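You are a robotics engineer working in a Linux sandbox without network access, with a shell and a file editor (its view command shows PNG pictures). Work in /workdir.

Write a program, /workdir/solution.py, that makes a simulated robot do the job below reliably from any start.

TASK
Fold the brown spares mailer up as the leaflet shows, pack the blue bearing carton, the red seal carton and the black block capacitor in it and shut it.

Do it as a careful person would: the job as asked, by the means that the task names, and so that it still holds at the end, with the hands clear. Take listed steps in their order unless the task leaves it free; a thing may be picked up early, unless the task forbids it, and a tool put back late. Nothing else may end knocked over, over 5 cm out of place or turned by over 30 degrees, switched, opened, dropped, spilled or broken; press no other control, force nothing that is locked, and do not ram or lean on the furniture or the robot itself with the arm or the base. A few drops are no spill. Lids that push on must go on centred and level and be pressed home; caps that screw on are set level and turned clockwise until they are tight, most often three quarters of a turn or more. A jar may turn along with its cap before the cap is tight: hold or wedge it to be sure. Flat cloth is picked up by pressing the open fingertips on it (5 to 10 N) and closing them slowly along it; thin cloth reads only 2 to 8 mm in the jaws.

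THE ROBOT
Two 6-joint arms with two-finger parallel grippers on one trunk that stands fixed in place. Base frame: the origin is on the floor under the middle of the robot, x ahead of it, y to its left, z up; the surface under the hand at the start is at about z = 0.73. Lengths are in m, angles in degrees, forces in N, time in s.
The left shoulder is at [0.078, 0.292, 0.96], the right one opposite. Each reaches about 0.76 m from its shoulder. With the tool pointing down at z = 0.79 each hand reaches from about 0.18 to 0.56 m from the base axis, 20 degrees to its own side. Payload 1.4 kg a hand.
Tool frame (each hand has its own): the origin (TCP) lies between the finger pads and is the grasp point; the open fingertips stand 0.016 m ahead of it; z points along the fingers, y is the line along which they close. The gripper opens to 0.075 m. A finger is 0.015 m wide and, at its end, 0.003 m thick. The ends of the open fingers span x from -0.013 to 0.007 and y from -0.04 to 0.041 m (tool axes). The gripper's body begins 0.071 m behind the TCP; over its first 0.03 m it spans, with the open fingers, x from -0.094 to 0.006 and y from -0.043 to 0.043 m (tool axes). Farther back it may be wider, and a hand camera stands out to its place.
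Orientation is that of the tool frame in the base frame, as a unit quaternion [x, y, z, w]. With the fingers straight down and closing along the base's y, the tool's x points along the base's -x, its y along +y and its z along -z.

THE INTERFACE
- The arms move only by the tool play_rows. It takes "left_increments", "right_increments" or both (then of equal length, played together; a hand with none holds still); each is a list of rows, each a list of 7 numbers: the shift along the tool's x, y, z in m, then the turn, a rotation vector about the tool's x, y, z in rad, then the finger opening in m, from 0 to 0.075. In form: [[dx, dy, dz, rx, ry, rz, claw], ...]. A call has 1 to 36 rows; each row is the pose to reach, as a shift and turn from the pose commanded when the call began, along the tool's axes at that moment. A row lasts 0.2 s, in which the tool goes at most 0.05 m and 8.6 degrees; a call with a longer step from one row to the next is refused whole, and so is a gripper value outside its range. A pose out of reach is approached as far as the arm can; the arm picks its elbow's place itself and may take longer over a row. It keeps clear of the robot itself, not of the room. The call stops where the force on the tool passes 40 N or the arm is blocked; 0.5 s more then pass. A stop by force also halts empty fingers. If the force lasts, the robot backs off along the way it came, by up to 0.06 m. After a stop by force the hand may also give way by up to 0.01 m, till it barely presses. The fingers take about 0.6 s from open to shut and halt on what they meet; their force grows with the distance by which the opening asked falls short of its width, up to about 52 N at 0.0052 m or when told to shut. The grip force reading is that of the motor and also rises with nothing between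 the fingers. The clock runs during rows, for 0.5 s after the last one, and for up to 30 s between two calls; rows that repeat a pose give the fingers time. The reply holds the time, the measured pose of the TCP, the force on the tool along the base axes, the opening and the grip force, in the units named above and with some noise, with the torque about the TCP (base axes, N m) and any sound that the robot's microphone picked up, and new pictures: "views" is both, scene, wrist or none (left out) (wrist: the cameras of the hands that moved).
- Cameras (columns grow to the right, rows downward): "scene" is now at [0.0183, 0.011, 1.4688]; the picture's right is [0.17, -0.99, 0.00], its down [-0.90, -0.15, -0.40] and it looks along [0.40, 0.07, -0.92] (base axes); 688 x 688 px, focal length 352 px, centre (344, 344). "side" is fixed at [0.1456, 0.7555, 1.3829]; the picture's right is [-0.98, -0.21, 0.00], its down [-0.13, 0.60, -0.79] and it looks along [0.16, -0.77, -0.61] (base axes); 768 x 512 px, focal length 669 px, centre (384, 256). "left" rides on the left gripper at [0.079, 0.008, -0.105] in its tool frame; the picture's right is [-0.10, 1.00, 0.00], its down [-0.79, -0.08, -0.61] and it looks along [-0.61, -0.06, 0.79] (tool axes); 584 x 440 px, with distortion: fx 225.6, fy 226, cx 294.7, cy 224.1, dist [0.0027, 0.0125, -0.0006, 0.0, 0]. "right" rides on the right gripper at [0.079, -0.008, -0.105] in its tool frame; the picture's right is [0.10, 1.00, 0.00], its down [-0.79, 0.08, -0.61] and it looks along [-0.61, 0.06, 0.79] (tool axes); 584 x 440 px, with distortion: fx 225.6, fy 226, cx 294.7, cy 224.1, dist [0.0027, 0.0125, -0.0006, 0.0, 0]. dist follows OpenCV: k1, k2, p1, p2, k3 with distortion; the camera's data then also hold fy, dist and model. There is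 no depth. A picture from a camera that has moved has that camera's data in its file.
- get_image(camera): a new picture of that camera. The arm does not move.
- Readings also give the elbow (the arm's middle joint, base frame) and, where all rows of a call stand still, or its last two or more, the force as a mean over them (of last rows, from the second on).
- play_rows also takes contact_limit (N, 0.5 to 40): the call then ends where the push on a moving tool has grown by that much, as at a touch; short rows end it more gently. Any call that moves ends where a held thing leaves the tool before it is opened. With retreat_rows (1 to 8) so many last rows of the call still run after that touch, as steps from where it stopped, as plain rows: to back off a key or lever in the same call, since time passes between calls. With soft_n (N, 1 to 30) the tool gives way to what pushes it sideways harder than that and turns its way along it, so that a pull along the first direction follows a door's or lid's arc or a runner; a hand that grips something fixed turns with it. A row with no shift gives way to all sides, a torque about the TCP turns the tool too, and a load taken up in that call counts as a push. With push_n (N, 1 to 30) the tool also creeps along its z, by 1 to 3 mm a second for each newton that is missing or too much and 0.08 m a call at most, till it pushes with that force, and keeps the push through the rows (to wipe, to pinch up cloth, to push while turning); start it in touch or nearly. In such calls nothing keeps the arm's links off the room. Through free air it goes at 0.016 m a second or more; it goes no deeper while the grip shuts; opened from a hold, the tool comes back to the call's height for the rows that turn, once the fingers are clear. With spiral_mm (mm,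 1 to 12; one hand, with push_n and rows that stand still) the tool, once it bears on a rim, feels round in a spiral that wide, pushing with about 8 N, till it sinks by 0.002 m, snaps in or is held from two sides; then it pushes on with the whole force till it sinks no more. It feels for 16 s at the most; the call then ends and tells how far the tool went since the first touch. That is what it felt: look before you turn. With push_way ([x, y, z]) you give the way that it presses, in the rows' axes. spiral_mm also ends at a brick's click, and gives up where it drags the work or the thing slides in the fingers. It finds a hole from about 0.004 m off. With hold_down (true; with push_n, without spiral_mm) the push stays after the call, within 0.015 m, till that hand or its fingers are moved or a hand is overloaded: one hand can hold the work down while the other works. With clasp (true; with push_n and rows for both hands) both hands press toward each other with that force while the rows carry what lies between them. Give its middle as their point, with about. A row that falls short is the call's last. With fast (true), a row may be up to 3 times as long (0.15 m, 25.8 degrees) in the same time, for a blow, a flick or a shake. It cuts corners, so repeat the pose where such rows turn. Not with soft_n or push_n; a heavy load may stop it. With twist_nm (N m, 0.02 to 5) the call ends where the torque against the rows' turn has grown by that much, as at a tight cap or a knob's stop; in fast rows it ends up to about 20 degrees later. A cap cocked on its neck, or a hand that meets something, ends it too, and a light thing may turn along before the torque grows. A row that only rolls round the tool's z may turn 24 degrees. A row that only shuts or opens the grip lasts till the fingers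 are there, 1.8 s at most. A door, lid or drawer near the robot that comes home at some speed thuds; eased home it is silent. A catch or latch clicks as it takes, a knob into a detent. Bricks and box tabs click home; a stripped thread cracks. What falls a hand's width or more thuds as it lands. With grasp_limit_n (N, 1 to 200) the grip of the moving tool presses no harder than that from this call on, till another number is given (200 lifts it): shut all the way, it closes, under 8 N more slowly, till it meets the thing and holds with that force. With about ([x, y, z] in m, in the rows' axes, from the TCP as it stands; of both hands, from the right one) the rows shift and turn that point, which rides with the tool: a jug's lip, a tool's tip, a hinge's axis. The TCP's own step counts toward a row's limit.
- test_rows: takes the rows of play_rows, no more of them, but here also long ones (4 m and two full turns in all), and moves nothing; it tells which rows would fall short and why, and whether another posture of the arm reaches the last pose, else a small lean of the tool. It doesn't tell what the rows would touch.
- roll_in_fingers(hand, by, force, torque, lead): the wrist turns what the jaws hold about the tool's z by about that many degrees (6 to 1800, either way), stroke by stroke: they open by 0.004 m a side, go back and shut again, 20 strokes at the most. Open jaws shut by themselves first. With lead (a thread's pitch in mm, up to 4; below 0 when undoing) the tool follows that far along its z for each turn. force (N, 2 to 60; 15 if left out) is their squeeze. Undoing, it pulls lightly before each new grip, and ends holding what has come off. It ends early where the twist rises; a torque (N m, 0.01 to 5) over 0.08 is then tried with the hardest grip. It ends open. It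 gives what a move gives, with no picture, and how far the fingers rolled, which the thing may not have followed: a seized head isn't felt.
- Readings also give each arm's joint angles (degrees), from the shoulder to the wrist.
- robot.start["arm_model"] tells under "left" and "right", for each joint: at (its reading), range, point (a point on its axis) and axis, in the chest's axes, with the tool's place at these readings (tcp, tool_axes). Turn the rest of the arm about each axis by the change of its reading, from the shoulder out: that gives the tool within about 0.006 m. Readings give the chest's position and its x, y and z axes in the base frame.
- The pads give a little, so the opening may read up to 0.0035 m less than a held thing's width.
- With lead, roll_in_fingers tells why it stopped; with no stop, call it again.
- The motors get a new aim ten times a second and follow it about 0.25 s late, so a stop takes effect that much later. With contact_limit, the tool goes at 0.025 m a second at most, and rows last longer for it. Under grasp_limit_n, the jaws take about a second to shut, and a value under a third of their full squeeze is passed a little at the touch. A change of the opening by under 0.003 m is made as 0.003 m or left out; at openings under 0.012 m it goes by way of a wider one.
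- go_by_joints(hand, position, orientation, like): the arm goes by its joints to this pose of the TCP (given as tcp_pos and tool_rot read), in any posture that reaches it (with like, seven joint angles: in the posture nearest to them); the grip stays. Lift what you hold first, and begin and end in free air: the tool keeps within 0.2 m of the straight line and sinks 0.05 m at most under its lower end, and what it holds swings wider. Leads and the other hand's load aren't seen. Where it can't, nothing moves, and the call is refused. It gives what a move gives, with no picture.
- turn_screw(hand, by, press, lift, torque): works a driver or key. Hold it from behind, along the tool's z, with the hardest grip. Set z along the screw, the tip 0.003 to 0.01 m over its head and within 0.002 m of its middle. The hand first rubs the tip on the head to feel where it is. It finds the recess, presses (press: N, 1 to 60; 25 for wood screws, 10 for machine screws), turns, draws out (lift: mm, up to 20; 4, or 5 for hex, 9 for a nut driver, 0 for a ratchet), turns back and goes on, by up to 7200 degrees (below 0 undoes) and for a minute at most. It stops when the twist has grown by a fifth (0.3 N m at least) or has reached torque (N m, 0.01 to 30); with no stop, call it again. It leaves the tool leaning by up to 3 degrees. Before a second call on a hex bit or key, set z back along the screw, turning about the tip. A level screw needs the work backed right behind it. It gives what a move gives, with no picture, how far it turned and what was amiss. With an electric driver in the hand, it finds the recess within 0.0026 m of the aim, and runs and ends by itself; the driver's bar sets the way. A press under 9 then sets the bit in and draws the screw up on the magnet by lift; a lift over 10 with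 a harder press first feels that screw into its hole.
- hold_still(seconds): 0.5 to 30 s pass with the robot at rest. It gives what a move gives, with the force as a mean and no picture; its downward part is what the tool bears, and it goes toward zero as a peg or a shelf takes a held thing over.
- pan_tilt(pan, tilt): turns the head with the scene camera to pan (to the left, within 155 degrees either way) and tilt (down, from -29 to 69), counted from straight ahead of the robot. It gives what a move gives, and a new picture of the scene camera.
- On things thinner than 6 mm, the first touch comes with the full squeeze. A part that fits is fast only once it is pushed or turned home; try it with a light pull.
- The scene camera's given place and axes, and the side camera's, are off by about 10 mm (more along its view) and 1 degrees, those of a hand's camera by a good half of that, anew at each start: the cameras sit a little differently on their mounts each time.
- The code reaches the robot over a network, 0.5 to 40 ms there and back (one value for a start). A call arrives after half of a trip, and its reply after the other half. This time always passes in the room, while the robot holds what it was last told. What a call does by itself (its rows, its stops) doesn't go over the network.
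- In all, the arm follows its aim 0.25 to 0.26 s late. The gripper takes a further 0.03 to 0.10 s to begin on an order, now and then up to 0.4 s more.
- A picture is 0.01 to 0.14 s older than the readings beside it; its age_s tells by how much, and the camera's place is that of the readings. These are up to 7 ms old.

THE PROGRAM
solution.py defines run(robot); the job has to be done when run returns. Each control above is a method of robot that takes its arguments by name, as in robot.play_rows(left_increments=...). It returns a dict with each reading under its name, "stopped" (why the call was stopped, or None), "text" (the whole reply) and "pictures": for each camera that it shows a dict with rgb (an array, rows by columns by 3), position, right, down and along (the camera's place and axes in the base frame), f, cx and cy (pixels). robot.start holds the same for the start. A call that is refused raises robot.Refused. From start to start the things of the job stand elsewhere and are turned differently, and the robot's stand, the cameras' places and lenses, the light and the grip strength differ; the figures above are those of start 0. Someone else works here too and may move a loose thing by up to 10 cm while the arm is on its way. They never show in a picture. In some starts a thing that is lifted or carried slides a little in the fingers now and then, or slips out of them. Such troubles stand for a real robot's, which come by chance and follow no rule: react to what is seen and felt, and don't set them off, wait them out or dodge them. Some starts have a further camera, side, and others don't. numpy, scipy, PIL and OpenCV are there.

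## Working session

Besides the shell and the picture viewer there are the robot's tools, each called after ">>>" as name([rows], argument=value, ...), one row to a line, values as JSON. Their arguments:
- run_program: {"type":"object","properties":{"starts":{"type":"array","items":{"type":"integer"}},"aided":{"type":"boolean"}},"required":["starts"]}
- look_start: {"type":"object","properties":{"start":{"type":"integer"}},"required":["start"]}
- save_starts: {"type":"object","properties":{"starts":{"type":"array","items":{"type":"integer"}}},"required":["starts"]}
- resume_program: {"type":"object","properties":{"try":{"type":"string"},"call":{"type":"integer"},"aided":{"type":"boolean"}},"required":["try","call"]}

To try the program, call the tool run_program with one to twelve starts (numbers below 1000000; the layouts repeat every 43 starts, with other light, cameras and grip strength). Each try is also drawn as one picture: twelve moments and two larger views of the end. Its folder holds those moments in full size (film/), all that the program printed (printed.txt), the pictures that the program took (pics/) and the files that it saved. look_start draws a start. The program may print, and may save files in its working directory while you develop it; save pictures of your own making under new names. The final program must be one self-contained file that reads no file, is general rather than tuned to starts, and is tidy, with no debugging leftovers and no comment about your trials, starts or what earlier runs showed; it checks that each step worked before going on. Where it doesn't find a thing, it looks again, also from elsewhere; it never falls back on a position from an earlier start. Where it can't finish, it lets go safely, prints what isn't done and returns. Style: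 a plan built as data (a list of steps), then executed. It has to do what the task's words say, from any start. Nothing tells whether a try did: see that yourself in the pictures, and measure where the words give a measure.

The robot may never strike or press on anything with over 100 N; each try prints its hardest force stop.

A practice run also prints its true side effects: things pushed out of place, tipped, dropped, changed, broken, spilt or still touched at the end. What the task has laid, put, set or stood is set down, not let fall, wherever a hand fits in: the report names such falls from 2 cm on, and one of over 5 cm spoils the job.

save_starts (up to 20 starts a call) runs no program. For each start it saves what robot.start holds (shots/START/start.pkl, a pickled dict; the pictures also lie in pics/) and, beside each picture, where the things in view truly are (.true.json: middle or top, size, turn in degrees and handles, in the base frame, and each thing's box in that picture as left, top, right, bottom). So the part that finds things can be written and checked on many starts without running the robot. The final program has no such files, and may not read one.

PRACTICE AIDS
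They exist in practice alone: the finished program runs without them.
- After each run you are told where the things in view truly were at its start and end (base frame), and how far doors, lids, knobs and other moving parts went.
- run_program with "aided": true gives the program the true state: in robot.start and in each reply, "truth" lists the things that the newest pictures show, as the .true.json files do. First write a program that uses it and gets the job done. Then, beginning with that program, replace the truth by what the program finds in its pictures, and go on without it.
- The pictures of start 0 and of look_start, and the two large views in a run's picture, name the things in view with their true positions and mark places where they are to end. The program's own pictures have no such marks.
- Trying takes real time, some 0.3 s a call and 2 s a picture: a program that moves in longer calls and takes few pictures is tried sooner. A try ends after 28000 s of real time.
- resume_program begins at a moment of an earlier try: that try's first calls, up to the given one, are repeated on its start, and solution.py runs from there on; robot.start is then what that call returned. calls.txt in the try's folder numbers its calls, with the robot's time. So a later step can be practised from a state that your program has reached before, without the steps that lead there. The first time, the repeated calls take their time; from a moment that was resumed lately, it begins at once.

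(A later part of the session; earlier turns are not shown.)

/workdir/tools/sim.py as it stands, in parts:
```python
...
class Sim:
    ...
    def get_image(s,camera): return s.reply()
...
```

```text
truly, at the end (base frame, m): brown spares mailer middle [0.379, -0.013, 0.731], turned -90.0 degrees; blue bearing carton middle [0.38, 0.033, 0.741], turned -3.0 degrees; brown spares mailer inside top [0.383, -0.013, 0.733], turned -90.0 degrees; red seal carton middle [0.379, -0.008, 0.743], turned 87.0 degrees; black block capacitor middle [0.381, -0.056, 0.742], turned -180.0 degrees; brown spares mailer right wall top middle [0.38, -0.103, 0.795], turned to 80.6 degrees (shut 90.0, open 0.0); brown spares mailer left wall top middle [0.379, 0.078, 0.795], turned to 79.9 degrees (shut 90.0, open 0.0); brown spares mailer right front ear middle [0.351, -0.103, 0.762], turned to 89.5 degrees (shut 90.0, open 0.0); brown spares mailer left front ear middle [0.349, 0.077, 0.762], turned to 89.5 degrees (shut 90.0, open 0.0); brown spares mailer right outer wall middle [0.38, -0.106, 0.763], turned to 89.6 degrees (shut 90.0, open 0.0); brown spares mailer left outer wall middle [0.379, 0.081, 0.763], turned to 89.6 degrees (shut 90.0, open 0.0); brown spares mailer right inner wall middle [0.38, -0.099, 0.765], turned to 98.6 degrees (shut 90.0, open 0.0); brown spares mailer left inner wall middle [0.379, 0.074, 0.765], turned to 99.3 degrees (shut 90.0, open 0.0); brown spares mailer right lid wing middle [0.381, -0.089, 0.77], turned to 103.2 degrees (shut 90.0, open 0.0); brown spares mailer left lid wing middle [0.38, 0.066, 0.77], turned to 99.1 degrees (shut 90.0, open 0.0); brown spares mailer right back ear middle [0.408, -0.102, 0.761], turned to 89.5 degrees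 (shut 90.0, open 0.0)
truly, parts that move: brown spares mailer right front ear turns from 90 (shut) to 0 (open) degrees: -0 at the start, -0 to 172 on the way, 89.5 at the end; brown spares mailer front wall turns from 90 (shut) to 0 (open) degrees: 0 at the start, -28.3 to 92.2 on the way, 89.2 at the end; brown spares mailer right outer wall turns from 90 (shut) to 0 (open) degrees: -0 at the start, -0 to 90.4 on the way, 89.6 at the end; brown spares mailer right wall top turns from 90 (shut) to 0 (open) degrees: -0 at the start, -0 to 98.1 on the way, 80.6 at the end; brown spares mailer right inner wall turns from 90 (shut) to 0 (open) degrees: -0 at the start, -0 to 110.7 on the way, 98.6 at the end; brown spares mailer left front ear turns from 90 (shut) to 0 (open) degrees: -0 at the start, -0 to 172 on the way, 89.5 at the end; brown spares mailer right back ear turns from 90 (shut) to 0 (open) degrees: 0 at the start, 0 to 169.2 on the way, 89.5 at the end; brown spares mailer back wall turns from 90 (shut) to 0 (open) degrees: -0 at the start, -0 to 139.1 on the way, 91.2 at the end
raise the front wall: the front wall's edge slipped from the fingers
The mailer is folded, packed and shut.

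start 294: the program ran to its end; ended at 604 s after 443 calls; force stops 0; side effects: none; picture: runs/132_start294/film.png
truly, at the start (base frame, m): brown spares mailer middle [0.461, -0.106, 0.731], turned -93.0 degrees; blue bearing carton middle [0.65, 0.131, 0.738], turned 47.0 degrees; brown spares mailer inside top [0.465, -0.106, 0.733], turned -93.0 degrees; red seal carton middle [0.477, 0.258, 0.74], turned 161.0 degrees; black block capacitor middle [0.566, -0.325, 0.739], turned -75.0 degrees; brown spares mailer right front ear middle [0.374, -0.215, 0.731], turned to -0.0 degrees (shut 90.0, open 0.0); brown spares mailer front wall middle [0.378, -0.102, 0.731], turned to 0.0 degrees (shut 90.0, open 0.0); brown spares mailer right outer wall middle [0.455, -0.231, 0.731], turned to -0.0 degrees (shut 90.0, open 0.0); brown spares mailer right wall top middle [0.453, -0.266, 0.731], turned to -0.0 degrees (shut 90.0, open 0.0); brown spares mailer right inner wall middle [0.452, -0.3, 0.731], turned to -0.0 degrees (shut 90.0, open 0.0); brown spares mailer left front ear middle [0.385, 0.01, 0.731], turned to -0.0 degrees (shut 90.0, open 0.0); brown spares mailer right back ear middle [0.537, -0.222, 0.731], turned to 0.0 degrees (shut 90.0, open 0.0); brown spares mailer left inner wall middle [0.47, 0.088, 0.731], turned to -0.0 degrees (shut 90.0, open 0.0); brown spares mailer left wall top middle [0.468, 0.054, 0.731], turned to -0.0 degrees (shut 90.0, open 0.0); brown spares mailer left outer wall middle [0.467, 0.019, 0.731], turned to -0.0 degrees (shut 90.0, open 0.0); brown spares mailer back wall middle [0.544, -0.11, 0.731], turned to -0.0 degrees (shut 90.0, open 0.0)
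truly, at the end (base frame, m): brown spares mailer middle [0.386, -0.009, 0.731], turned -88.0 degrees; blue bearing carton middle [0.384, 0.033, 0.741], turned 92.0 degrees; brown spares mailer inside top [0.39, -0.009, 0.733], turned -88.0 degrees; red seal carton middle [0.386, -0.009, 0.743], turned 179.0 degrees; black block capacitor middle [0.392, -0.056, 0.742], turned 1.0 degrees; brown spares mailer right wall top middle [0.389, -0.099, 0.795], turned to 80.2 degrees (shut 90.0, open 0.0); brown spares mailer left wall top middle [0.382, 0.081, 0.795], turned to 79.8 degrees (shut 90.0, open 0.0); brown spares mailer right front ear middle [0.36, -0.101, 0.762], turned to 89.5 degrees (shut 90.0, open 0.0); brown spares mailer left front ear middle [0.353, 0.08, 0.762], turned to 89.5 degrees (shut 90.0, open 0.0); brown spares mailer right outer wall middle [0.39, -0.103, 0.763], turned to 89.6 degrees (shut 90.0, open 0.0); brown spares mailer right inner wall middle [0.389, -0.096, 0.765], turned to 99.0 degrees (shut 90.0, open 0.0); brown spares mailer left outer wall middle [0.382, 0.084, 0.763], turned to 89.6 degrees (shut 90.0, open 0.0); brown spares mailer right lid wing middle [0.39, -0.086, 0.77], turned to 103.2 degrees (shut 90.0, open 0.0); brown spares mailer left inner wall middle [0.383, 0.077, 0.765], turned to 99.4 degrees (shut 90.0, open 0.0); brown spares mailer left lid wing middle [0.384, 0.069, 0.77], turned to 99.1 degrees (shut 90.0, open 0.0); brown spares mailer right back ear middle [0.418, -0.098, 0.761], turned to 89.5 degrees (shut 90.0, open 0.0)
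truly, parts that move: brown spares mailer right front ear turns from 90 (shut) to 0 (open) degrees: -0 at the start, -0 to 172 on the way, 89.5 at the end; brown spares mailer front wall turns from 90 (shut) to 0 (open) degrees: 0 at the start, -29 to 89.6 on the way, 89.2 at the end; brown spares mailer right outer wall turns from 90 (shut) to 0 (open) degrees: -0 at the start, -0 to 90.4 on the way, 89.6 at the end; brown spares mailer right wall top turns from 90 (shut) to 0 (open) degrees: -0 at the start, -0.1 to 98.2 on the way, 80.2 at the end; brown spares mailer right inner wall turns from 90 (shut) to 0 (open) degrees: -0 at the start, -0 to 110.4 on the way, 99 at the end; brown spares mailer left front ear turns from 90 (shut) to 0 (open) degrees: -0 at the start, -0 to 172 on the way, 89.5 at the end; brown spares mailer right back ear turns from 90 (shut) to 0 (open) degrees: 0 at the start, 0 to 171.3 on the way, 89.5 at the end; brown spares mailer left inner wall turns from 90 (shut) to 0 (open) degrees: -0 at the start, -0 to 111.2 on the way, 99.4 at the end
The mailer is folded, packed and shut.

start 295: the program ran to its end; ended at 650 s after 483 calls; force stops 0; side effects: none; picture: runs/132_start295/film.png
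truly, at the start (base frame, m): brown spares mailer middle [0.553, -0.106, 0.731], turned 117.0 degrees; blue bearing carton middle [0.434, 0.212, 0.738], turned -121.0 degrees; brown spares mailer inside top [0.55, -0.108, 0.733], turned 117.0 degrees; red seal carton middle [0.41, 0.309, 0.74], turned 72.0 degrees; black block capacitor middle [0.353, -0.346, 0.739], turned 45.0 degrees; brown spares mailer tuck flap middle [0.337, -0.215, 0.731], turned to -0.0 degrees (shut 90.0, open 0.0); brown spares mailer lid middle [0.406, -0.18, 0.731], turned to -0.0 degrees (shut 90.0, open 0.0); brown spares mailer left lid wing middle [0.453, -0.274, 0.731], turned to 0.0 degrees (shut 90.0, open 0.0); brown spares mailer back wall middle [0.479, -0.144, 0.731], turned to -0.0 degrees (shut 90.0, open 0.0); brown spares mailer right lid wing middle [0.359, -0.086, 0.731], turned to 0.0 degrees (shut 90.0, open 0.0); brown spares mailer right inner wall middle [0.466, 0.067, 0.731], turned to -0.0 degrees (shut 90.0, open 0.0); brown spares mailer left back ear middle [0.531, -0.244, 0.731], turned to 0.0 degrees (shut 90.0, open 0.0); brown spares mailer right wall top middle [0.482, 0.036, 0.731], turned to -0.0 degrees (shut 90.0, open 0.0); brown spares mailer right back ear middle [0.43, -0.042, 0.731], turned to 0.0 degrees (shut 90.0, open 0.0); brown spares mailer right outer wall middle [0.497, 0.005, 0.731], turned to -0.0 degrees (shut 90.0, open 0.0); brown spares mailer left outer wall middle [0.609, -0.218, 0.731], turned to -0.0 degrees (shut 90.0, open 0.0)
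truly, at the end (base frame, m): brown spares mailer middle [0.385, -0.004, 0.731], turned -88.0 degrees; brown spares mailer inside top [0.389, -0.004, 0.733], turned -88.0 degrees; red seal carton middle [0.386, -0.005, 0.743], turned 89.0 degrees; black block capacitor middle [0.386, -0.052, 0.742], turned 3.0 degrees; brown spares mailer right wall top middle [0.388, -0.094, 0.795], turned to 80.6 degrees (shut 90.0, open 0.0); brown spares mailer left wall top middle [0.382, 0.086, 0.795], turned to 79.9 degrees (shut 90.0, open 0.0); brown spares mailer right front ear middle [0.359, -0.095, 0.762], turned to 89.5 degrees (shut 90.0, open 0.0); brown spares mailer left front ear middle [0.352, 0.085, 0.762], turned to 89.5 degrees (shut 90.0, open 0.0); brown spares mailer right outer wall middle [0.388, -0.097, 0.763], turned to 89.6 degrees (shut 90.0, open 0.0); brown spares mailer left outer wall middle [0.381, 0.09, 0.763], turned to 89.6 degrees (shut 90.0, open 0.0); brown spares mailer right inner wall middle [0.388, -0.09, 0.765], turned to 98.6 degrees (shut 90.0, open 0.0); brown spares mailer left inner wall middle [0.382, 0.083, 0.765], turned to 99.3 degrees (shut 90.0, open 0.0); brown spares mailer right lid wing middle [0.389, -0.08, 0.77], turned to 103.2 degrees (shut 90.0, open 0.0); brown spares mailer left lid wing middle [0.383, 0.074, 0.77], turned to 99.3 degrees (shut 90.0, open 0.0); brown spares mailer left back ear middle [0.41, 0.087, 0.761], turned to 89.5 degrees (shut 90.0, open 0.0); brown spares mailer right back ear middle [0.416, -0.093, 0.761], turned to 89.5 degrees (shut 90.0, open 0.0)
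truly, parts that move: brown spares mailer tuck flap turns from 90 (shut) to 0 (open) degrees: -0 at the start, -0 to 148.8 on the way, 88.1 at the end; brown spares mailer lid turns from 90 (shut) to 0 (open) degrees: -0 at the start, -9.4 to 91.5 on the way, 91.5 at the end; brown spares mailer left lid wing turns from 90 (shut) to 0 (open) degrees: 0 at the start, -32.1 to 172 on the way, 99.3 at the end; brown spares mailer back wall turns from 90 (shut) to 0 (open) degrees: -0 at the start, -0 to 138.8 on the way, 91.2 at the end; brown spares mailer right lid wing turns from 90 (shut) to 0 (open) degrees: 0 at the start, 0 to 172 on the way, 103.2 at the end; brown spares mailer right inner wall turns from 90 (shut) to 0 (open) degrees: -0 at the start, -0 to 107.8 on the way, 98.6 at the end; brown spares mailer left back ear turns from 90 (shut) to 0 (open) degrees: 0 at the start, -0.2 to 170.3 on the way, 89.5 at the end; brown spares mailer right wall top turns from 90 (shut) to 0 (open) degrees: -0 at the start, -0.1 to 98.2 on the way, 80.6 at the end
The mailer is folded, packed and shut.

start 296: the program ran to its end; ended at 601 s after 443 calls; force stops 0; side effects: none; picture: runs/132_start296/film.png
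truly, at the start (base frame, m): brown spares mailer middle [0.453, -0.14, 0.731], turned -147.0 degrees; blue bearing carton middle [0.521, 0.116, 0.738], turned -116.0 degrees; brown spares mailer inside top [0.455, -0.144, 0.733], turned -147.0 degrees; red seal carton middle [0.369, 0.212, 0.74], turned -140.0 degrees; black block capacitor middle [0.386, -0.38, 0.739], turned -157.0 degrees; brown spares mailer right outer wall middle [0.348, -0.207, 0.731], turned to -0.0 degrees (shut 90.0, open 0.0); brown spares mailer right wall top middle [0.318, -0.226, 0.731], turned to -0.0 degrees (shut 90.0, open 0.0); brown spares mailer right front ear middle [0.314, -0.132, 0.731], turned to -0.0 degrees (shut 90.0, open 0.0); brown spares mailer right inner wall middle [0.29, -0.244, 0.731], turned to -0.0 degrees (shut 90.0, open 0.0); brown spares mailer right back ear middle [0.402, -0.269, 0.731], turned to 0.0 degrees (shut 90.0, open 0.0); brown spares mailer front wall middle [0.408, -0.07, 0.731], turned to 0.0 degrees (shut 90.0, open 0.0); brown spares mailer back wall middle [0.498, -0.21, 0.731], turned to -0.0 degrees (shut 90.0, open 0.0); brown spares mailer right lid wing middle [0.453, -0.335, 0.731], turned to 0.0 degrees (shut 90.0, open 0.0); brown spares mailer lid middle [0.541, -0.279, 0.731], turned to -0.0 degrees (shut 90.0, open 0.0); brown spares mailer left front ear middle [0.504, -0.011, 0.731], turned to -0.0 degrees (shut 90.0, open 0.0); brown spares mailer left outer wall middle [0.558, -0.073, 0.731], turned to -0.0 degrees (shut 90.0, open 0.0)
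truly, at the end (base frame, m): brown spares mailer middle [0.384, 0.001, 0.731], turned -87.0 degrees; blue bearing carton middle [0.38, 0.043, 0.741], turned -88.0 degrees; red seal carton middle [0.386, -0.001, 0.743], turned 176.0 degrees; black block capacitor middle [0.384, -0.047, 0.742], turned -177.0 degrees; brown spares mailer left wall top middle [0.38, 0.091, 0.795], turned to 80.2 degrees (shut 90.0, open 0.0); brown spares mailer right wall top middle [0.388, -0.089, 0.795], turned to 80.4 degrees (shut 90.0, open 0.0); brown spares mailer right front ear middle [0.359, -0.091, 0.762], turned to 89.5 degrees (shut 90.0, open 0.0); brown spares mailer left front ear middle [0.35, 0.089, 0.762], turned to 89.5 degrees (shut 90.0, open 0.0); brown spares mailer left outer wall middle [0.379, 0.094, 0.763], turned to 89.6 degrees (shut 90.0, open 0.0); brown spares mailer right outer wall middle [0.388, -0.093, 0.763], turned to 89.6 degrees (shut 90.0, open 0.0); brown spares mailer left inner wall middle [0.38, 0.087, 0.765], turned to 99.1 degrees (shut 90.0, open 0.0); brown spares mailer right inner wall middle [0.388, -0.086, 0.765], turned to 98.9 degrees (shut 90.0, open 0.0); large former block middle [0.42, 0.39, 0.736], turned -8.0 degrees; brown spares mailer left lid wing middle [0.381, 0.079, 0.77], turned to 98.3 degrees (shut 90.0, open 0.0); brown spares mailer right lid wing middle [0.389, -0.076, 0.77], turned to 103.2 degrees (shut 90.0, open 0.0); brown spares mailer left back ear middle [0.408, 0.092, 0.761], turned to 89.5 degrees (shut 90.0, open 0.0)
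truly, parts that move: brown spares mailer right outer wall turns from 90 (shut) to 0 (open) degrees: -0 at the start, -0 to 90.4 on the way, 89.6 at the end; brown spares mailer right wall top turns from 90 (shut) to 0 (open) degrees: -0 at the start, -0.1 to 98.2 on the way, 80.4 at the end; brown spares mailer right front ear turns from 90 (shut) to 0 (open) degrees: -0 at the start, -0 to 172 on the way, 89.5 at the end; brown spares mailer right inner wall turns from 90 (shut) to 0 (open) degrees: -0 at the start, -0 to 109.4 on the way, 98.9 at the end; brown spares mailer right back ear turns from 90 (shut) to 0 (open) degrees: 0 at the start, 0 to 171.4 on the way, 89.5 at the end; brown spares mailer front wall turns from 90 (shut) to 0 (open) degrees: 0 at the start, -26.6 to 89.5 on the way, 89.2 at the end; brown spares mailer back wall turns from 90 (shut) to 0 (open) degrees: -0 at the start, -0 to 139.2 on the way, 91.2 at the end; brown spares mailer right lid wing turns from 90 (shut) to 0 (open) degrees: 0 at the start, -0.1 to 172 on the way, 103.2 at the end
The mailer is folded, packed and shut.

start 297: the program ran to its end; ended at 661 s after 496 calls; force stops 0; side effects: none; picture: runs/132_start297/film.png
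truly, at the start (base frame, m): brown spares mailer middle [0.472, -0.137, 0.731], turned -92.0 degrees; blue bearing carton middle [0.622, 0.194, 0.738], turned 92.0 degrees; brown spares mailer inside top [0.476, -0.137, 0.733], turned -92.0 degrees; red seal carton middle [0.685, 0.038, 0.74], turned 64.0 degrees; black block capacitor middle [0.337, -0.323, 0.739], turned -13.0 degrees; brown spares mailer front wall middle [0.389, -0.134, 0.731], turned to 0.0 degrees (shut 90.0, open 0.0); brown spares mailer right front ear middle [0.386, -0.246, 0.731], turned to -0.0 degrees (shut 90.0, open 0.0); brown spares mailer left front ear middle [0.395, -0.021, 0.731], turned to -0.0 degrees (shut 90.0, open 0.0); brown spares mailer right outer wall middle [0.467, -0.262, 0.731], turned to -0.0 degrees (shut 90.0, open 0.0); brown spares mailer left inner wall middle [0.48, 0.057, 0.731], turned to -0.0 degrees (shut 90.0, open 0.0); brown spares mailer right wall top middle [0.466, -0.297, 0.731], turned to -0.0 degrees (shut 90.0, open 0.0); brown spares mailer left wall top middle [0.478, 0.023, 0.731], turned to -0.0 degrees (shut 90.0, open 0.0); brown spares mailer right inner wall middle [0.464, -0.331, 0.731], turned to -0.0 degrees (shut 90.0, open 0.0); brown spares mailer left outer wall middle [0.477, -0.012, 0.731], turned to -0.0 degrees (shut 90.0, open 0.0); brown spares mailer back wall middle [0.555, -0.14, 0.731], turned to -0.0 degrees (shut 90.0, open 0.0); brown spares mailer right back ear middle [0.549, -0.253, 0.731], turned to 0.0 degrees (shut 90.0, open 0.0)
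truly, at the end (base frame, m): brown spares mailer middle [0.387, -0.011, 0.731], turned -89.0 degrees; blue bearing carton middle [0.387, 0.034, 0.741], turned 90.0 degrees; brown spares mailer inside top [0.391, -0.011, 0.733], turned -89.0 degrees; red seal carton middle [0.39, -0.01, 0.743], turned 86.0 degrees; black block capacitor middle [0.384, -0.056, 0.742], turned 1.0 degrees; brown spares mailer right wall top middle [0.389, -0.101, 0.795], turned to 80.5 degrees (shut 90.0, open 0.0); brown spares mailer left wall top middle [0.385, 0.079, 0.795], turned to 79.5 degrees (shut 90.0, open 0.0); brown spares mailer right front ear middle [0.36, -0.102, 0.762], turned to 89.5 degrees (shut 90.0, open 0.0); brown spares mailer left front ear middle [0.356, 0.079, 0.762], turned to 89.5 degrees (shut 90.0, open 0.0); brown spares mailer right outer wall middle [0.389, -0.104, 0.763], turned to 89.6 degrees (shut 90.0, open 0.0); brown spares mailer left outer wall middle [0.385, 0.083, 0.763], turned to 89.7 degrees (shut 90.0, open 0.0); brown spares mailer right inner wall middle [0.389, -0.097, 0.765], turned to 98.8 degrees (shut 90.0, open 0.0); large former block middle [0.42, 0.39, 0.736], turned -8.0 degrees; brown spares mailer left inner wall middle [0.385, 0.076, 0.765], turned to 99.7 degrees (shut 90.0, open 0.0); brown spares mailer right lid wing middle [0.39, -0.088, 0.77], turned to 103.2 degrees (shut 90.0, open 0.0); brown spares mailer left lid wing middle [0.387, 0.068, 0.77], turned to 99.0 degrees (shut 90.0, open 0.0)
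truly, parts that move: brown spares mailer front wall turns from 90 (shut) to 0 (open) degrees: 0 at the start, -26.9 to 90.8 on the way, 89.2 at the end; brown spares mailer right front ear turns from 90 (shut) to 0 (open) degrees: -0 at the start, -0 to 172 on the way, 89.5 at the end; brown spares mailer left front ear turns from 90 (shut) to 0 (open) degrees: -0 at the start, -0 to 172 on the way, 89.5 at the end; brown spares mailer right outer wall turns from 90 (shut) to 0 (open) degrees: -0 at the start, -0 to 90.4 on the way, 89.6 at the end; brown spares mailer left inner wall turns from 90 (shut) to 0 (open) degrees: -0 at the start, -0 to 110.8 on the way, 99.7 at the end; brown spares mailer right wall top turns from 90 (shut) to 0 (open) degrees: -0 at the start, -0.1 to 98.1 on the way, 80.5 at the end; brown spares mailer left wall top turns from 90 (shut) to 0 (open) degrees: -0 at the start, -0.1 to 98.1 on the way, 79.5 at the end; brown spares mailer right inner wall turns from 90 (shut) to 0 (open) degrees: -0 at the start, -0 to 111.2 on the way, 98.8 at the end
pack the blue bearing carton: the hand missed the blue bearing carton
The mailer is folded, packed and shut.
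```

View /workdir/runs/132_start289/film.png

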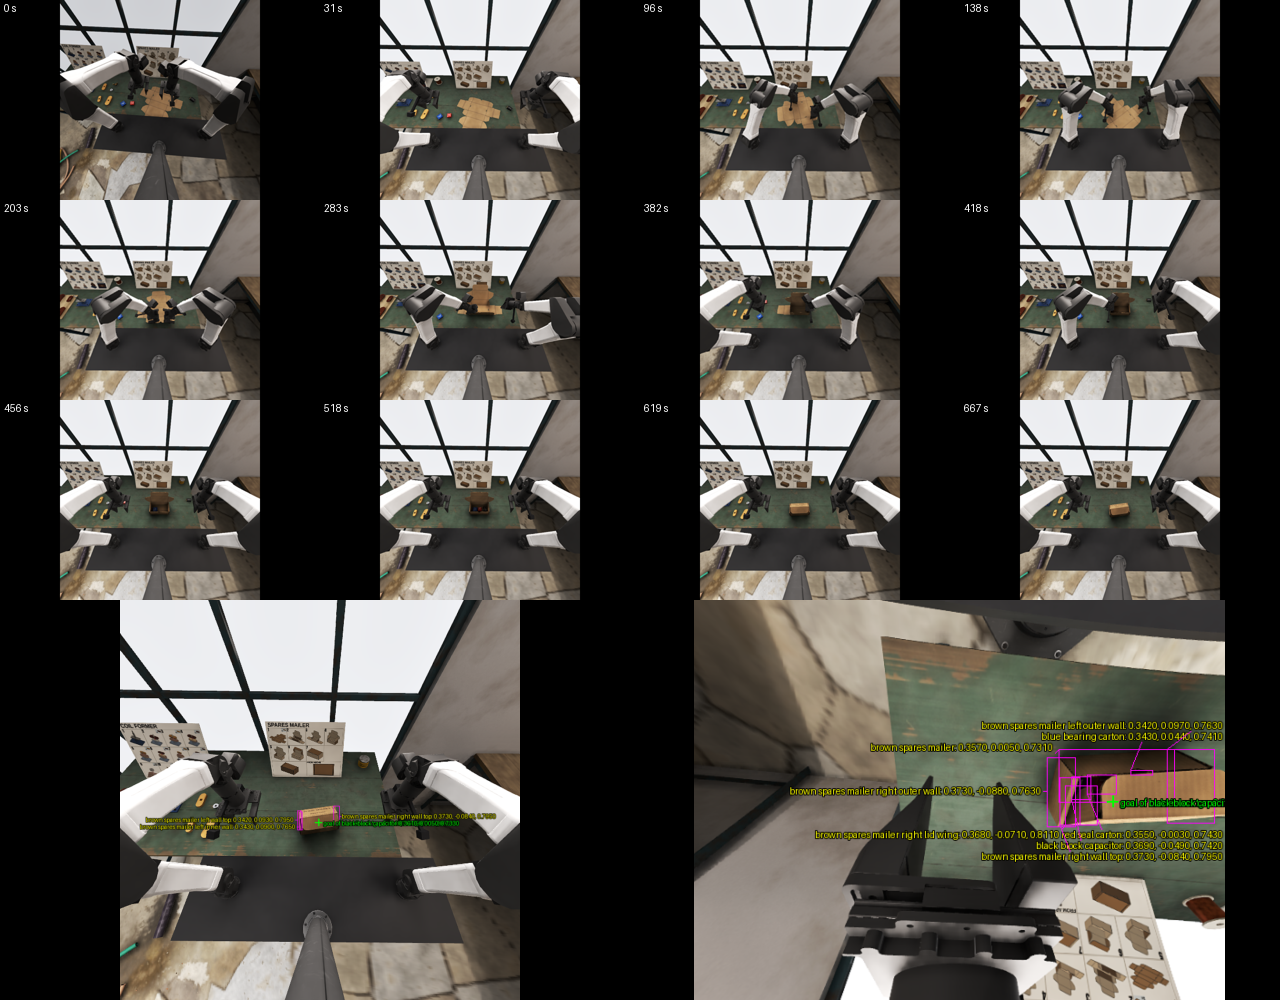

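```bash
cd /workdir; ls runs/132_start289; ls runs/132_start289/pics | tail -50 | tr '\n' ' '; tail -90 runs/132_start289/calls.txt | cut -c1-150; cat tools/sheet.py
```

```text
calls.txt
film
film.png
pics
printed.txt
solution.py
428_right.json 428_right.png 430_scene.json 430_scene.png 431_left.json 431_left.png 432_right.json 432_right.png 436_scene.json 436_scene.png 437_left.json 437_left.png 438_right.json 438_right.png 451_scene.json 451_scene.png 452_left.json 452_left.png 453_right.json 453_right.png 486_scene.json 486_scene.png 487_left.json 487_left.png 488_right.json 488_right.png 494_scene.json 494_scene.png 495_left.json 495_left.png 496_right.json 496_right.png 506_scene.json 506_scene.png 507_left.json 507_left.png 508_right.json 508_right.png 518_scene.json 518_scene.png 519_left.json 519_left.png 520_right.json 520_right.png 530_scene.json 530_scene.png 531_left.json 531_left.png 532_right.json 532_right.png 409 535.9 s play_rows
410 536.6 s play_rows
411 537.7 s play_rows
412 538.5 s play_rows
413 542.3 s play_rows
414 542.3 s get_image
415 542.3 s get_image
416 542.3 s get_image
417 545.2 s play_rows
418 546.2 s play_rows
419 547.5 s play_rows
420 548.4 s play_rows
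421 549.3 s play_rows
422 550.5 s play_rows
423 551.8 s play_rows
424 552.6 s play_rows
425 553.8 s play_rows
426 555.2 s play_rows
427 556.0 s play_rows
428 556.9 s play_rows
429 558.2 s play_rows
430 559.5 s play_rows
431 560.4 s play_rows
432 561.2 s play_rows
433 562.2 s play_rows
434 563.1 s play_rows
435 564.3 s play_rows
436 565.5 s play_rows
437 566.8 s play_rows
438 567.6 s play_rows
439 568.7 s play_rows
440 569.4 s play_rows
441 570.1 s play_rows
442 570.8 s play_rows
443 571.5 s play_rows
444 572.3 s play_rows
445 574.4 s play_rows
446 577.5 s play_rows
447 581.4 s play_rows
448 581.4 s get_image
449 581.5 s get_image
450 581.5 s get_image
451 586.3 s play_rows
452 589.4 s play_rows
453 591.5 s play_rows
454 593.2 s play_rows
455 597.4 s play_rows
456 597.4 s get_image
457 597.4 s get_image
458 597.4 s get_image
459 601.4 s play_rows
460 602.1 s play_rows
461 602.8 s play_rows
462 603.5 s play_rows
463 608.3 s play_rows
464 610.9 s play_rows
465 613.0 s play_rows
466 614.7 s play_rows
467 618.6 s play_rows
468 618.6 s get_image
469 618.6 s get_image
470 618.7 s get_image
471 622.9 s play_rows
472 623.6 s play_rows
473 624.3 s play_rows
474 625.0 s play_rows
475 629.4 s play_rows
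476 632.5 s play_rows
477 634.6 s play_rows
478 636.4 s play_rows
479 640.3 s play_rows
480 640.3 s get_image
481 640.3 s get_image
482 640.3 s get_image
483 644.1 s play_rows
484 644.9 s play_rows
485 645.6 s play_rows
486 646.3 s play_rows
487 650.6 s play_rows
488 653.1 s play_rows
489 655.2 s play_rows
490 657.0 s play_rows
491 660.9 s play_rows
492 660.9 s get_image
493 660.9 s get_image
494 660.9 s get_image
495 664.8 s play_rows
496 665.5 s play_rows
497 666.3 s play_rows
498 667.0 s play_rows
import sys
from PIL import Image, ImageDraw
import numpy as np
run,names=sys.argv[1],sys.argv[2:]
sheet=Image.new('RGB',(4*400,(len(names)+3)//4*300))
for i,n in enumerate(names):
    r=run
    if ':' in n: r,n=n.split(':')
    im=Image.open(f'/workdir/runs/{r}/pics/{n}.png').convert('RGB')
    im=im.crop((264,285,424,405)) if 'scene' in n else im.crop((130,10,450,250))
    im=im.resize((400,300),Image.LANCZOS)
    im=Image.fromarray((255*(np.asarray(im)/255.)**0.65).astype('uint8'))
    ImageDraw.Draw(im).text((4,4),n,fill='yellow')
    sheet.paste(im,(i%4*400,i//4*300))
sheet.save('/tmp/a.png')
```

```bash
cd /workdir; python tools/sheet.py 132_start289 436_scene 451_scene 486_scene 494_scene 487_left 488_right 495_left 496_right 506_scene 507_left 508_right 530_scene
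```

```text
(no output)
```

View /tmp/a.png

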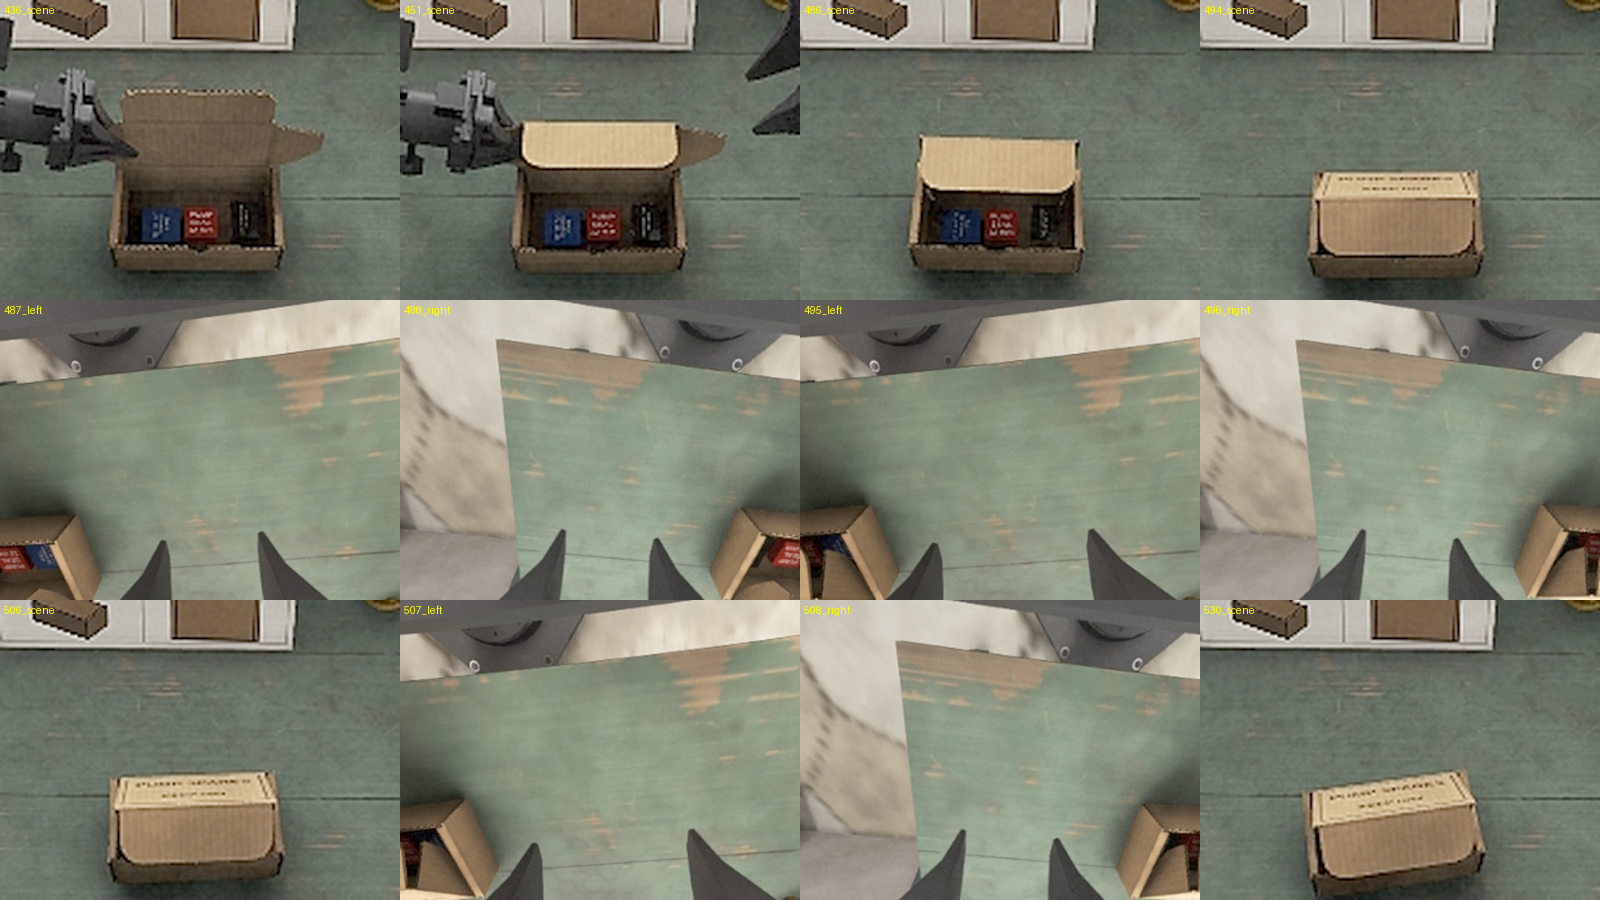

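```bash
cd /workdir; cat src/b_model.py; grep -n "^BLUE\|^RED\|^BLACK\|^PARTS" -A1 src/d_find.py; cat > /tmp/peek.py <<'E'
def run(robot):
    seen = {}
    for r in [robot.start] + [robot.get_image(camera=c) for c in ("scene", "left", "right")]:
        for t in r.get("truth", []):
            seen[t["name"].replace("brown spares mailer", "m")] = t
    print({k: robot.start[k] for k in ("t", "left_tcp_pos", "left_force", "left_opening")})
    for n, t in seen.items():
        if any(w in n for w in ("lid", "tuck", "carton", "capac", "back wall", "front wall")) or n == "m":
            print(n, t.get("centre"), t.get("yaw"), t.get("now"), t.get("tilt"))
E
cp /tmp/peek.py solution.py
```

```text
# ---------------------------------------------------------------- the mailer

CARD = 3.0
HALF_WIDTH, HALF_DEPTH, WALL_TOP = 93.3, 51.6, 64.5
LID_HINGE, LID_HALF, LID_END = 114.5, 82.2, 214.0
EAR_HINGE = 90.0
CREASE_MOMENTS = ((0, 14.5, 90, 175), (0, 1.05, 1.2, 2.1))


class Panel:
    """A stiff part of the blank: its outline as it lies flat, and the crease that it hangs on."""

    def __init__(self, outline, parent=None, hinge=(0, 0), axis=(0, 0)):
        self.parent, self.hinge, self.axis = parent, np.array([*hinge, 0.0]), np.array([*axis, 0.0])
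        self.outline = np.array(outline, float)
        self.solid = Solid([(x, y, z) for x, y in outline for z in (-CARD / 2, CARD / 2)])
        self.width = np.ptp(self.outline @ self.axis[:2])
        rim = []
        for a, b in zip(self.outline, np.roll(self.outline, -1, axis=0)):
            count, along = int(round(norm(b - a) / 7)), unit(b - a)
            out = np.array([along[1], -along[0]])
            out *= np.sign(out @ (a - self.outline.mean(0)))
            rim += [(*(a + (b - a) * (i + 0.5) / count), 0, *along, 0, *out, 0) for i in range(count)]
        self.rim = np.array(rim).reshape(-1, 3, 3)


def oblong(x0, x1, y0, y1):
    return [(x0, y0), (x1, y0), (x1, y1), (x0, y1)]


def make_panels():
    ear = ((90, 54), (137, 55), (137, 97), (112, 110), (90, 111))
    wing = ((82.2, 115.4), (103, 122.6), (122, 138.4), (135.7, 159), (135.7, 187), (82.2, 207))
    tuck = ((77.7, 214), (77.7, 249), (71.6, 264), (56.5, 270))
    inner = ((163.1, -48.5), (223, -45.7), (223, 45.7), (163.1, 48.5))
    panels = {"base": Panel(oblong(-HALF_WIDTH, HALF_WIDTH, -HALF_DEPTH, HALF_DEPTH))}
    for wall, end in (("front", -1), ("back", 1)):
        panels[wall] = Panel(oblong(-90, 90, end * HALF_DEPTH, end * LID_HINGE), "base", (0, end * HALF_DEPTH), (end, 0))
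    panels["lid"] = Panel(oblong(-LID_HALF, LID_HALF, LID_HINGE, LID_END), "back", (0, LID_HINGE), (1, 0))
    panels["tuck"] = Panel(list(tuck) + [(-x, y) for x, y in tuck[::-1]], "lid", (0, LID_END), (1, 0))
    for side in SIDES:
        for name, outline, parent, hinge in (
                ("front ear", [(x, -y - (y > 100)) for x, y in ear], "front", EAR_HINGE),
                ("back ear", ear, "back", EAR_HINGE),
                ("wing", wing, "lid", LID_HALF),
                ("outer", oblong(HALF_WIDTH, 156.3, -52.6, 52.6), "base", HALF_WIDTH),
                ("top", oblong(156.3, 163.1, -49, 49), ("outer", side), 156.3),
                ("inner", inner, ("top", side), 163.1)):
            panels[name, side] = Panel([(side * x, y) for x, y in outline], parent, (side * hinge, 0), (0, -side))
    return panels


PANELS = make_panels()


def unfold(angles, names=PANELS):
    """Where the panels are in the mailer's frame, given the angles of the creases."""
    poses = {None: shift(z=CARD / 2)}

    def place(name):
        if name not in poses:
            panel = PANELS[name]
            poses[name] = place(panel.parent) @ about(turn(angles.get(name, 0) * panel.axis), panel.hinge)
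        return poses[name]

    return {name: place(name) for name in names}


def panel_pose(name, angles):
    return unfold(angles, [name])[name]


def spot(name, angles, point):
    """Where a point of the flat blank has got to."""
    return apply(panel_pose(name, angles), point)


def effort(name, angles, point):
    """The force at a point of a panel that bends its crease on, at first elastically and then for good."""
    panel, angle = PANELS[name], angles[name]
    lever = norm(cross(panel.axis, np.array([*point, 0]) - panel.hinge))
    return panel_pose(name, angles)[:3, 2] * panel.width * np.interp(angle, *CREASE_MOMENTS) / lever
194:BLUE = Part("blue bearing carton", LEFT, (44, 44, 17), (-42, -42), 7, blueness)
195:RED = Part("red seal carton", LEFT, (38, 38, 20), (9, 5), 0, redness)
196:BLACK = Part("black block capacitor", RIGHT, (32, 48, 19), (53, 41), -10, greyness)
197:PARTS = (BLUE, RED, BLACK)
```

>>> resume_program(try="132_start289", call=450, aided=true)

```text
start 289: the program ran to its end; ended at 582 s after 3 calls; force stops 0; side effects: none; picture: runs/133_start289/film.png
truly, at the start (base frame, m): brown spares mailer middle [0.39, 0.012, 0.731], turned 73.0 degrees; blue bearing carton middle [0.295, 0.384, 0.738], turned 135.0 degrees; brown spares mailer inside top [0.386, 0.014, 0.733], turned 73.0 degrees; red seal carton middle [0.305, 0.294, 0.74], turned -173.0 degrees; black block capacitor middle [0.391, -0.312, 0.739], turned 51.0 degrees; brown spares mailer left back ear middle [0.279, -0.071, 0.731], turned to 0.0 degrees (shut 90.0, open 0.0); brown spares mailer left lid wing middle [0.202, -0.04, 0.731], turned to 0.0 degrees (shut 90.0, open 0.0); brown spares mailer right lid wing middle [0.264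, 0.161, 0.731], turned to 0.0 degrees (shut 90.0, open 0.0); brown spares mailer right back ear middle [0.345, 0.144, 0.731], turned to 0.0 degrees (shut 90.0, open 0.0); brown spares mailer back wall middle [0.31, 0.037, 0.731], turned to -0.0 degrees (shut 90.0, open 0.0); brown spares mailer lid middle [0.233, 0.061, 0.731], turned to -0.0 degrees (shut 90.0, open 0.0); brown spares mailer left outer wall middle [0.353, -0.107, 0.731], turned to -0.0 degrees (shut 90.0, open 0.0); brown spares mailer left wall top middle [0.343, -0.14, 0.731], turned to -0.0 degrees (shut 90.0, open 0.0); brown spares mailer left inner wall middle [0.333, -0.173, 0.731], turned to -0.0 degrees (shut 90.0, open 0.0); brown spares mailer right outer wall middle [0.427, 0.132, 0.731], turned to -0.0 degrees (shut 90.0, open 0.0); brown spares mailer tuck flap middle [0.158, 0.084, 0.731], turned to -0.0 degrees (shut 90.0, open 0.0)
truly, at the end (base frame, m): brown spares mailer middle [0.377, -0.002, 0.731], turned -91.0 degrees; blue bearing carton middle [0.373, 0.041, 0.741], turned 179.0 degrees; brown spares mailer inside top [0.381, -0.002, 0.733], turned -91.0 degrees; red seal carton middle [0.374, -0.007, 0.743], turned -92.0 degrees; black block capacitor middle [0.377, -0.058, 0.742], turned -1.0 degrees; brown spares mailer right lid wing middle [0.392, -0.079, 0.837], turned to 103.5 degrees (shut 90.0, open 0.0); brown spares mailer right wall top middle [0.375, -0.092, 0.795], turned to 81.0 degrees (shut 90.0, open 0.0); brown spares mailer left lid wing middle [0.396, 0.075, 0.837], turned to 101.8 degrees (shut 90.0, open 0.0); brown spares mailer left wall top middle [0.379, 0.088, 0.795], turned to 80.2 degrees (shut 90.0, open 0.0); brown spares mailer right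 front ear middle [0.346, -0.091, 0.762], turned to 89.5 degrees (shut 90.0, open 0.0); brown spares mailer left front ear middle [0.35, 0.089, 0.762], turned to 89.5 degrees (shut 90.0, open 0.0); brown spares mailer right outer wall middle [0.375, -0.095, 0.763], turned to 89.6 degrees (shut 90.0, open 0.0); brown spares mailer left outer wall middle [0.379, 0.092, 0.763], turned to 89.6 degrees (shut 90.0, open 0.0); brown spares mailer right inner wall middle [0.375, -0.088, 0.765], turned to 98.3 degrees (shut 90.0, open 0.0); brown spares mailer left inner wall middle [0.379, 0.084, 0.765], turned to 99.1 degrees (shut 90.0, open 0.0); brown spares mailer right back ear middle [0.404, -0.093, 0.762], turned to 89.5 degrees (shut 90.0, open 0.0)
truly, parts that move: brown spares mailer left back ear turns from 90 (shut) to 0 (open) degrees: 0 at the start, -0.4 to 170.2 on the way, 89.5 at the end; brown spares mailer left lid wing turns from 90 (shut) to 0 (open) degrees: 0 at the start, -1.1 to 172 on the way, 101.8 at the end; brown spares mailer right lid wing turns from 90 (shut) to 0 (open) degrees: 0 at the start, 0 to 172 on the way, 103.5 at the end; brown spares mailer right back ear turns from 90 (shut) to 0 (open) degrees: 0 at the start, 0 to 171.1 on the way, 89.5 at the end; brown spares mailer back wall turns from 90 (shut) to 0 (open) degrees: -0 at the start, -0 to 139 on the way, 90.4 at the end; brown spares mailer lid turns from 90 (shut) to 0 (open) degrees: -0 at the start, -1.3 to 39.2 on the way, 39.2 at the end; brown spares mailer left outer wall turns from 90 (shut) to 0 (open) degrees: -0 at the start, -5 to 90.4 on the way, 89.6 at the end; brown spares mailer left wall top turns from 90 (shut) to 0 (open) degrees: -0 at the start, -0.1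 to 98.2 on the way, 80.2 at the end
{'t': 581.5, 'left_tcp_pos': [0.2584, 0.2678, 0.9498], 'left_force': [-1.1, 0.5, 0.0], 'left_opening': 0.0456}
m [0.377, -0.002, 0.731] -91.0 None 0
blue bearing carton [0.373, 0.041, 0.741] 179.0 None 0
red seal carton [0.374, -0.007, 0.743] -92.0 None 0
black block capacitor [0.377, -0.058, 0.742] -1.0 None 0
m right lid wing [0.392, -0.079, 0.837] None 103.5 None
m left lid wing [0.396, 0.075, 0.837] None 101.8 None
```

```bash
cd /workdir; cat > solution.py <<'E'
def run(robot):
    seen = {}
    for r in [robot.start] + [robot.get_image(camera=c) for c in ("scene", "left", "right")]:
        print(len(r.get("truth", [])))
        for t in r.get("truth", []):
            seen[t["name"].replace("brown spares mailer", "m")] = t
    print({k: robot.start[k] for k in ("t", "left_tcp_pos", "left_force", "left_opening")})
    for n, t in seen.items():
        if any(w in n for w in ("lid", "tuck", "carton", "capac", "back wall", "front wall")) or n == "m":
            print(n, t.get("centre"), t.get("yaw"), t.get("now"), t.get("tilt"))
E
ls runs/133_start289 runs/133_start289/pics; sed -n 1,5p runs/133_start289/calls.txt
```

```text
runs/133_start289:
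calls.txt
film
film.png
pics
printed.txt
solution.py

runs/133_start289/pics:
498_right.json
498_right.png
499_scene.json
499_scene.png
500_left.json
500_left.png
501_right.json
501_right.png
1 2.6 s play_rows
2 3.7 s pan_tilt
3 3.7 s get_image
4 5.1 s get_image
5 5.2 s get_image
```

>>> resume_program(try="132_start289", call=452, aided=true)

```text
start 289: the program ran to its end; ended at 589 s after 3 calls; force stops 0; side effects: pk mailer lid is still touched; pk mailer flap is still touched; picture: runs/134_start289/film.png
truly, at the start (base frame, m): brown spares mailer middle [0.39, 0.012, 0.731], turned 73.0 degrees; blue bearing carton middle [0.295, 0.384, 0.738], turned 135.0 degrees; brown spares mailer inside top [0.386, 0.014, 0.733], turned 73.0 degrees; red seal carton middle [0.305, 0.294, 0.74], turned -173.0 degrees; black block capacitor middle [0.391, -0.312, 0.739], turned 51.0 degrees; brown spares mailer left back ear middle [0.279, -0.071, 0.731], turned to 0.0 degrees (shut 90.0, open 0.0); brown spares mailer left lid wing middle [0.202, -0.04, 0.731], turned to 0.0 degrees (shut 90.0, open 0.0); brown spares mailer right lid wing middle [0.264, 0.161, 0.731], turned to 0.0 degrees (shut 90.0, open 0.0); brown spares mailer right back ear middle [0.345, 0.144, 0.731], turned to 0.0 degrees (shut 90.0, open 0.0); brown spares mailer back wall middle [0.31, 0.037, 0.731], turned to -0.0 degrees (shut 90.0, open 0.0); brown spares mailer lid middle [0.233, 0.061, 0.731], turned to -0.0 degrees (shut 90.0, open 0.0); brown spares mailer left outer wall middle [0.353, -0.107, 0.731], turned to -0.0 degrees (shut 90.0, open 0.0); brown spares mailer left wall top middle [0.343, -0.14, 0.731], turned to -0.0 degrees (shut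 90.0, open 0.0); brown spares mailer left inner wall middle [0.333, -0.173, 0.731], turned to -0.0 degrees (shut 90.0, open 0.0); brown spares mailer right outer wall middle [0.427, 0.132, 0.731], turned to -0.0 degrees (shut 90.0, open 0.0); brown spares mailer tuck flap middle [0.158, 0.084, 0.731], turned to -0.0 degrees (shut 90.0, open 0.0)
truly, at the end (base frame, m): brown spares mailer middle [0.378, -0.002, 0.731], turned -91.0 degrees; blue bearing carton middle [0.373, 0.04, 0.741], turned 179.0 degrees; brown spares mailer tuck flap middle [0.336, -0.001, 0.799], turned to 114.9 degrees (shut 90.0, open 0.0); brown spares mailer lid middle [0.38, -0.002, 0.811], turned to 70.1 degrees (shut 90.0, open 0.0); brown spares mailer front wall middle [0.326, -0.001, 0.763], turned to 89.5 degrees (shut 90.0, open 0.0); brown spares mailer left lid wing middle [0.375, 0.076, 0.789], turned to 101.6 degrees (shut 90.0, open 0.0); brown spares mailer left wall top middle [0.38, 0.088, 0.795], turned to 80.2 degrees (shut 90.0, open 0.0); brown spares mailer left front ear middle [0.35, 0.089, 0.762], turned to 89.5 degrees (shut 90.0, open 0.0); brown spares mailer left inner wall middle [0.379, 0.084, 0.765], turned to 99.1 degrees (shut 90.0, open 0.0); brown spares mailer left outer wall middle [0.38, 0.092, 0.763], turned to 89.6 degrees (shut 90.0, open 0.0); brown spares mailer back wall middle [0.428, -0.003, 0.763], turned to 91.2 degrees (shut 90.0, open 0.0); brown spares mailer right lid wing middle [0.372, -0.079, 0.789], turned to 103.3 degrees (shut 90.0, open 0.0); brown spares mailer right wall top middle [0.376, -0.092, 0.795], turned to 81.0 degrees (shut 90.0, open 0.0); brown spares mailer right inner wall middle [0.376, -0.088, 0.765], turned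 to 98.3 degrees (shut 90.0, open 0.0); brown spares mailer right outer wall middle [0.376, -0.095, 0.763], turned to 89.6 degrees (shut 90.0, open 0.0); mailer leaflet middle [0.753, 0.077, 0.863], turned -90.0 degrees
truly, parts that move: brown spares mailer left back ear turns from 90 (shut) to 0 (open) degrees: 0 at the start, 0 to 0 on the way, 0 at the end; brown spares mailer left lid wing turns from 90 (shut) to 0 (open) degrees: 0 at the start, 0 to 101.8 on the way, 101.6 at the end; brown spares mailer right lid wing turns from 90 (shut) to 0 (open) degrees: 0 at the start, 0 to 103.5 on the way, 103.3 at the end; brown spares mailer right back ear turns from 90 (shut) to 0 (open) degrees: 0 at the start, 0 to 0 on the way, 0 at the end; brown spares mailer back wall turns from 90 (shut) to 0 (open) degrees: -0 at the start, -0 to 91.2 on the way, 91.2 at the end; brown spares mailer lid turns from 90 (shut) to 0 (open) degrees: -0 at the start, -0 to 70.1 on the way, 70.1 at the end; brown spares mailer left outer wall turns from 90 (shut) to 0 (open) degrees: -0 at the start, -0 to 89.6 on the way, 89.6 at the end; brown spares mailer left wall top turns from 90 (shut) to 0 (open) degrees: -0 at the start, -0 to 80.2 on the way, 80.2 at the end
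16
16
16
16
{'t': 589.4, 'left_tcp_pos': [0.3528, 0.0247, 0.816], 'left_force': [-1.1, -0.6, 3.0], 'left_opening': 0.0387}
m [0.378, -0.002, 0.731] -91.0 None 0
blue bearing carton [0.373, 0.04, 0.741] 179.0 None 0
red seal carton [0.374, -0.007, 0.743] -92.0 None 0
black block capacitor [0.378, -0.058, 0.742] -1.0 None 0
m tuck flap [0.336, -0.001, 0.799] None 114.9 None
m lid [0.38, -0.002, 0.811] None 70.1 None
m front wall [0.326, -0.001, 0.763] None 89.5 None
m left lid wing [0.375, 0.076, 0.789] None 101.6 None
m back wall [0.428, -0.003, 0.763] None 91.2 None
m right lid wing [0.372, -0.079, 0.789] None 103.3 None
```

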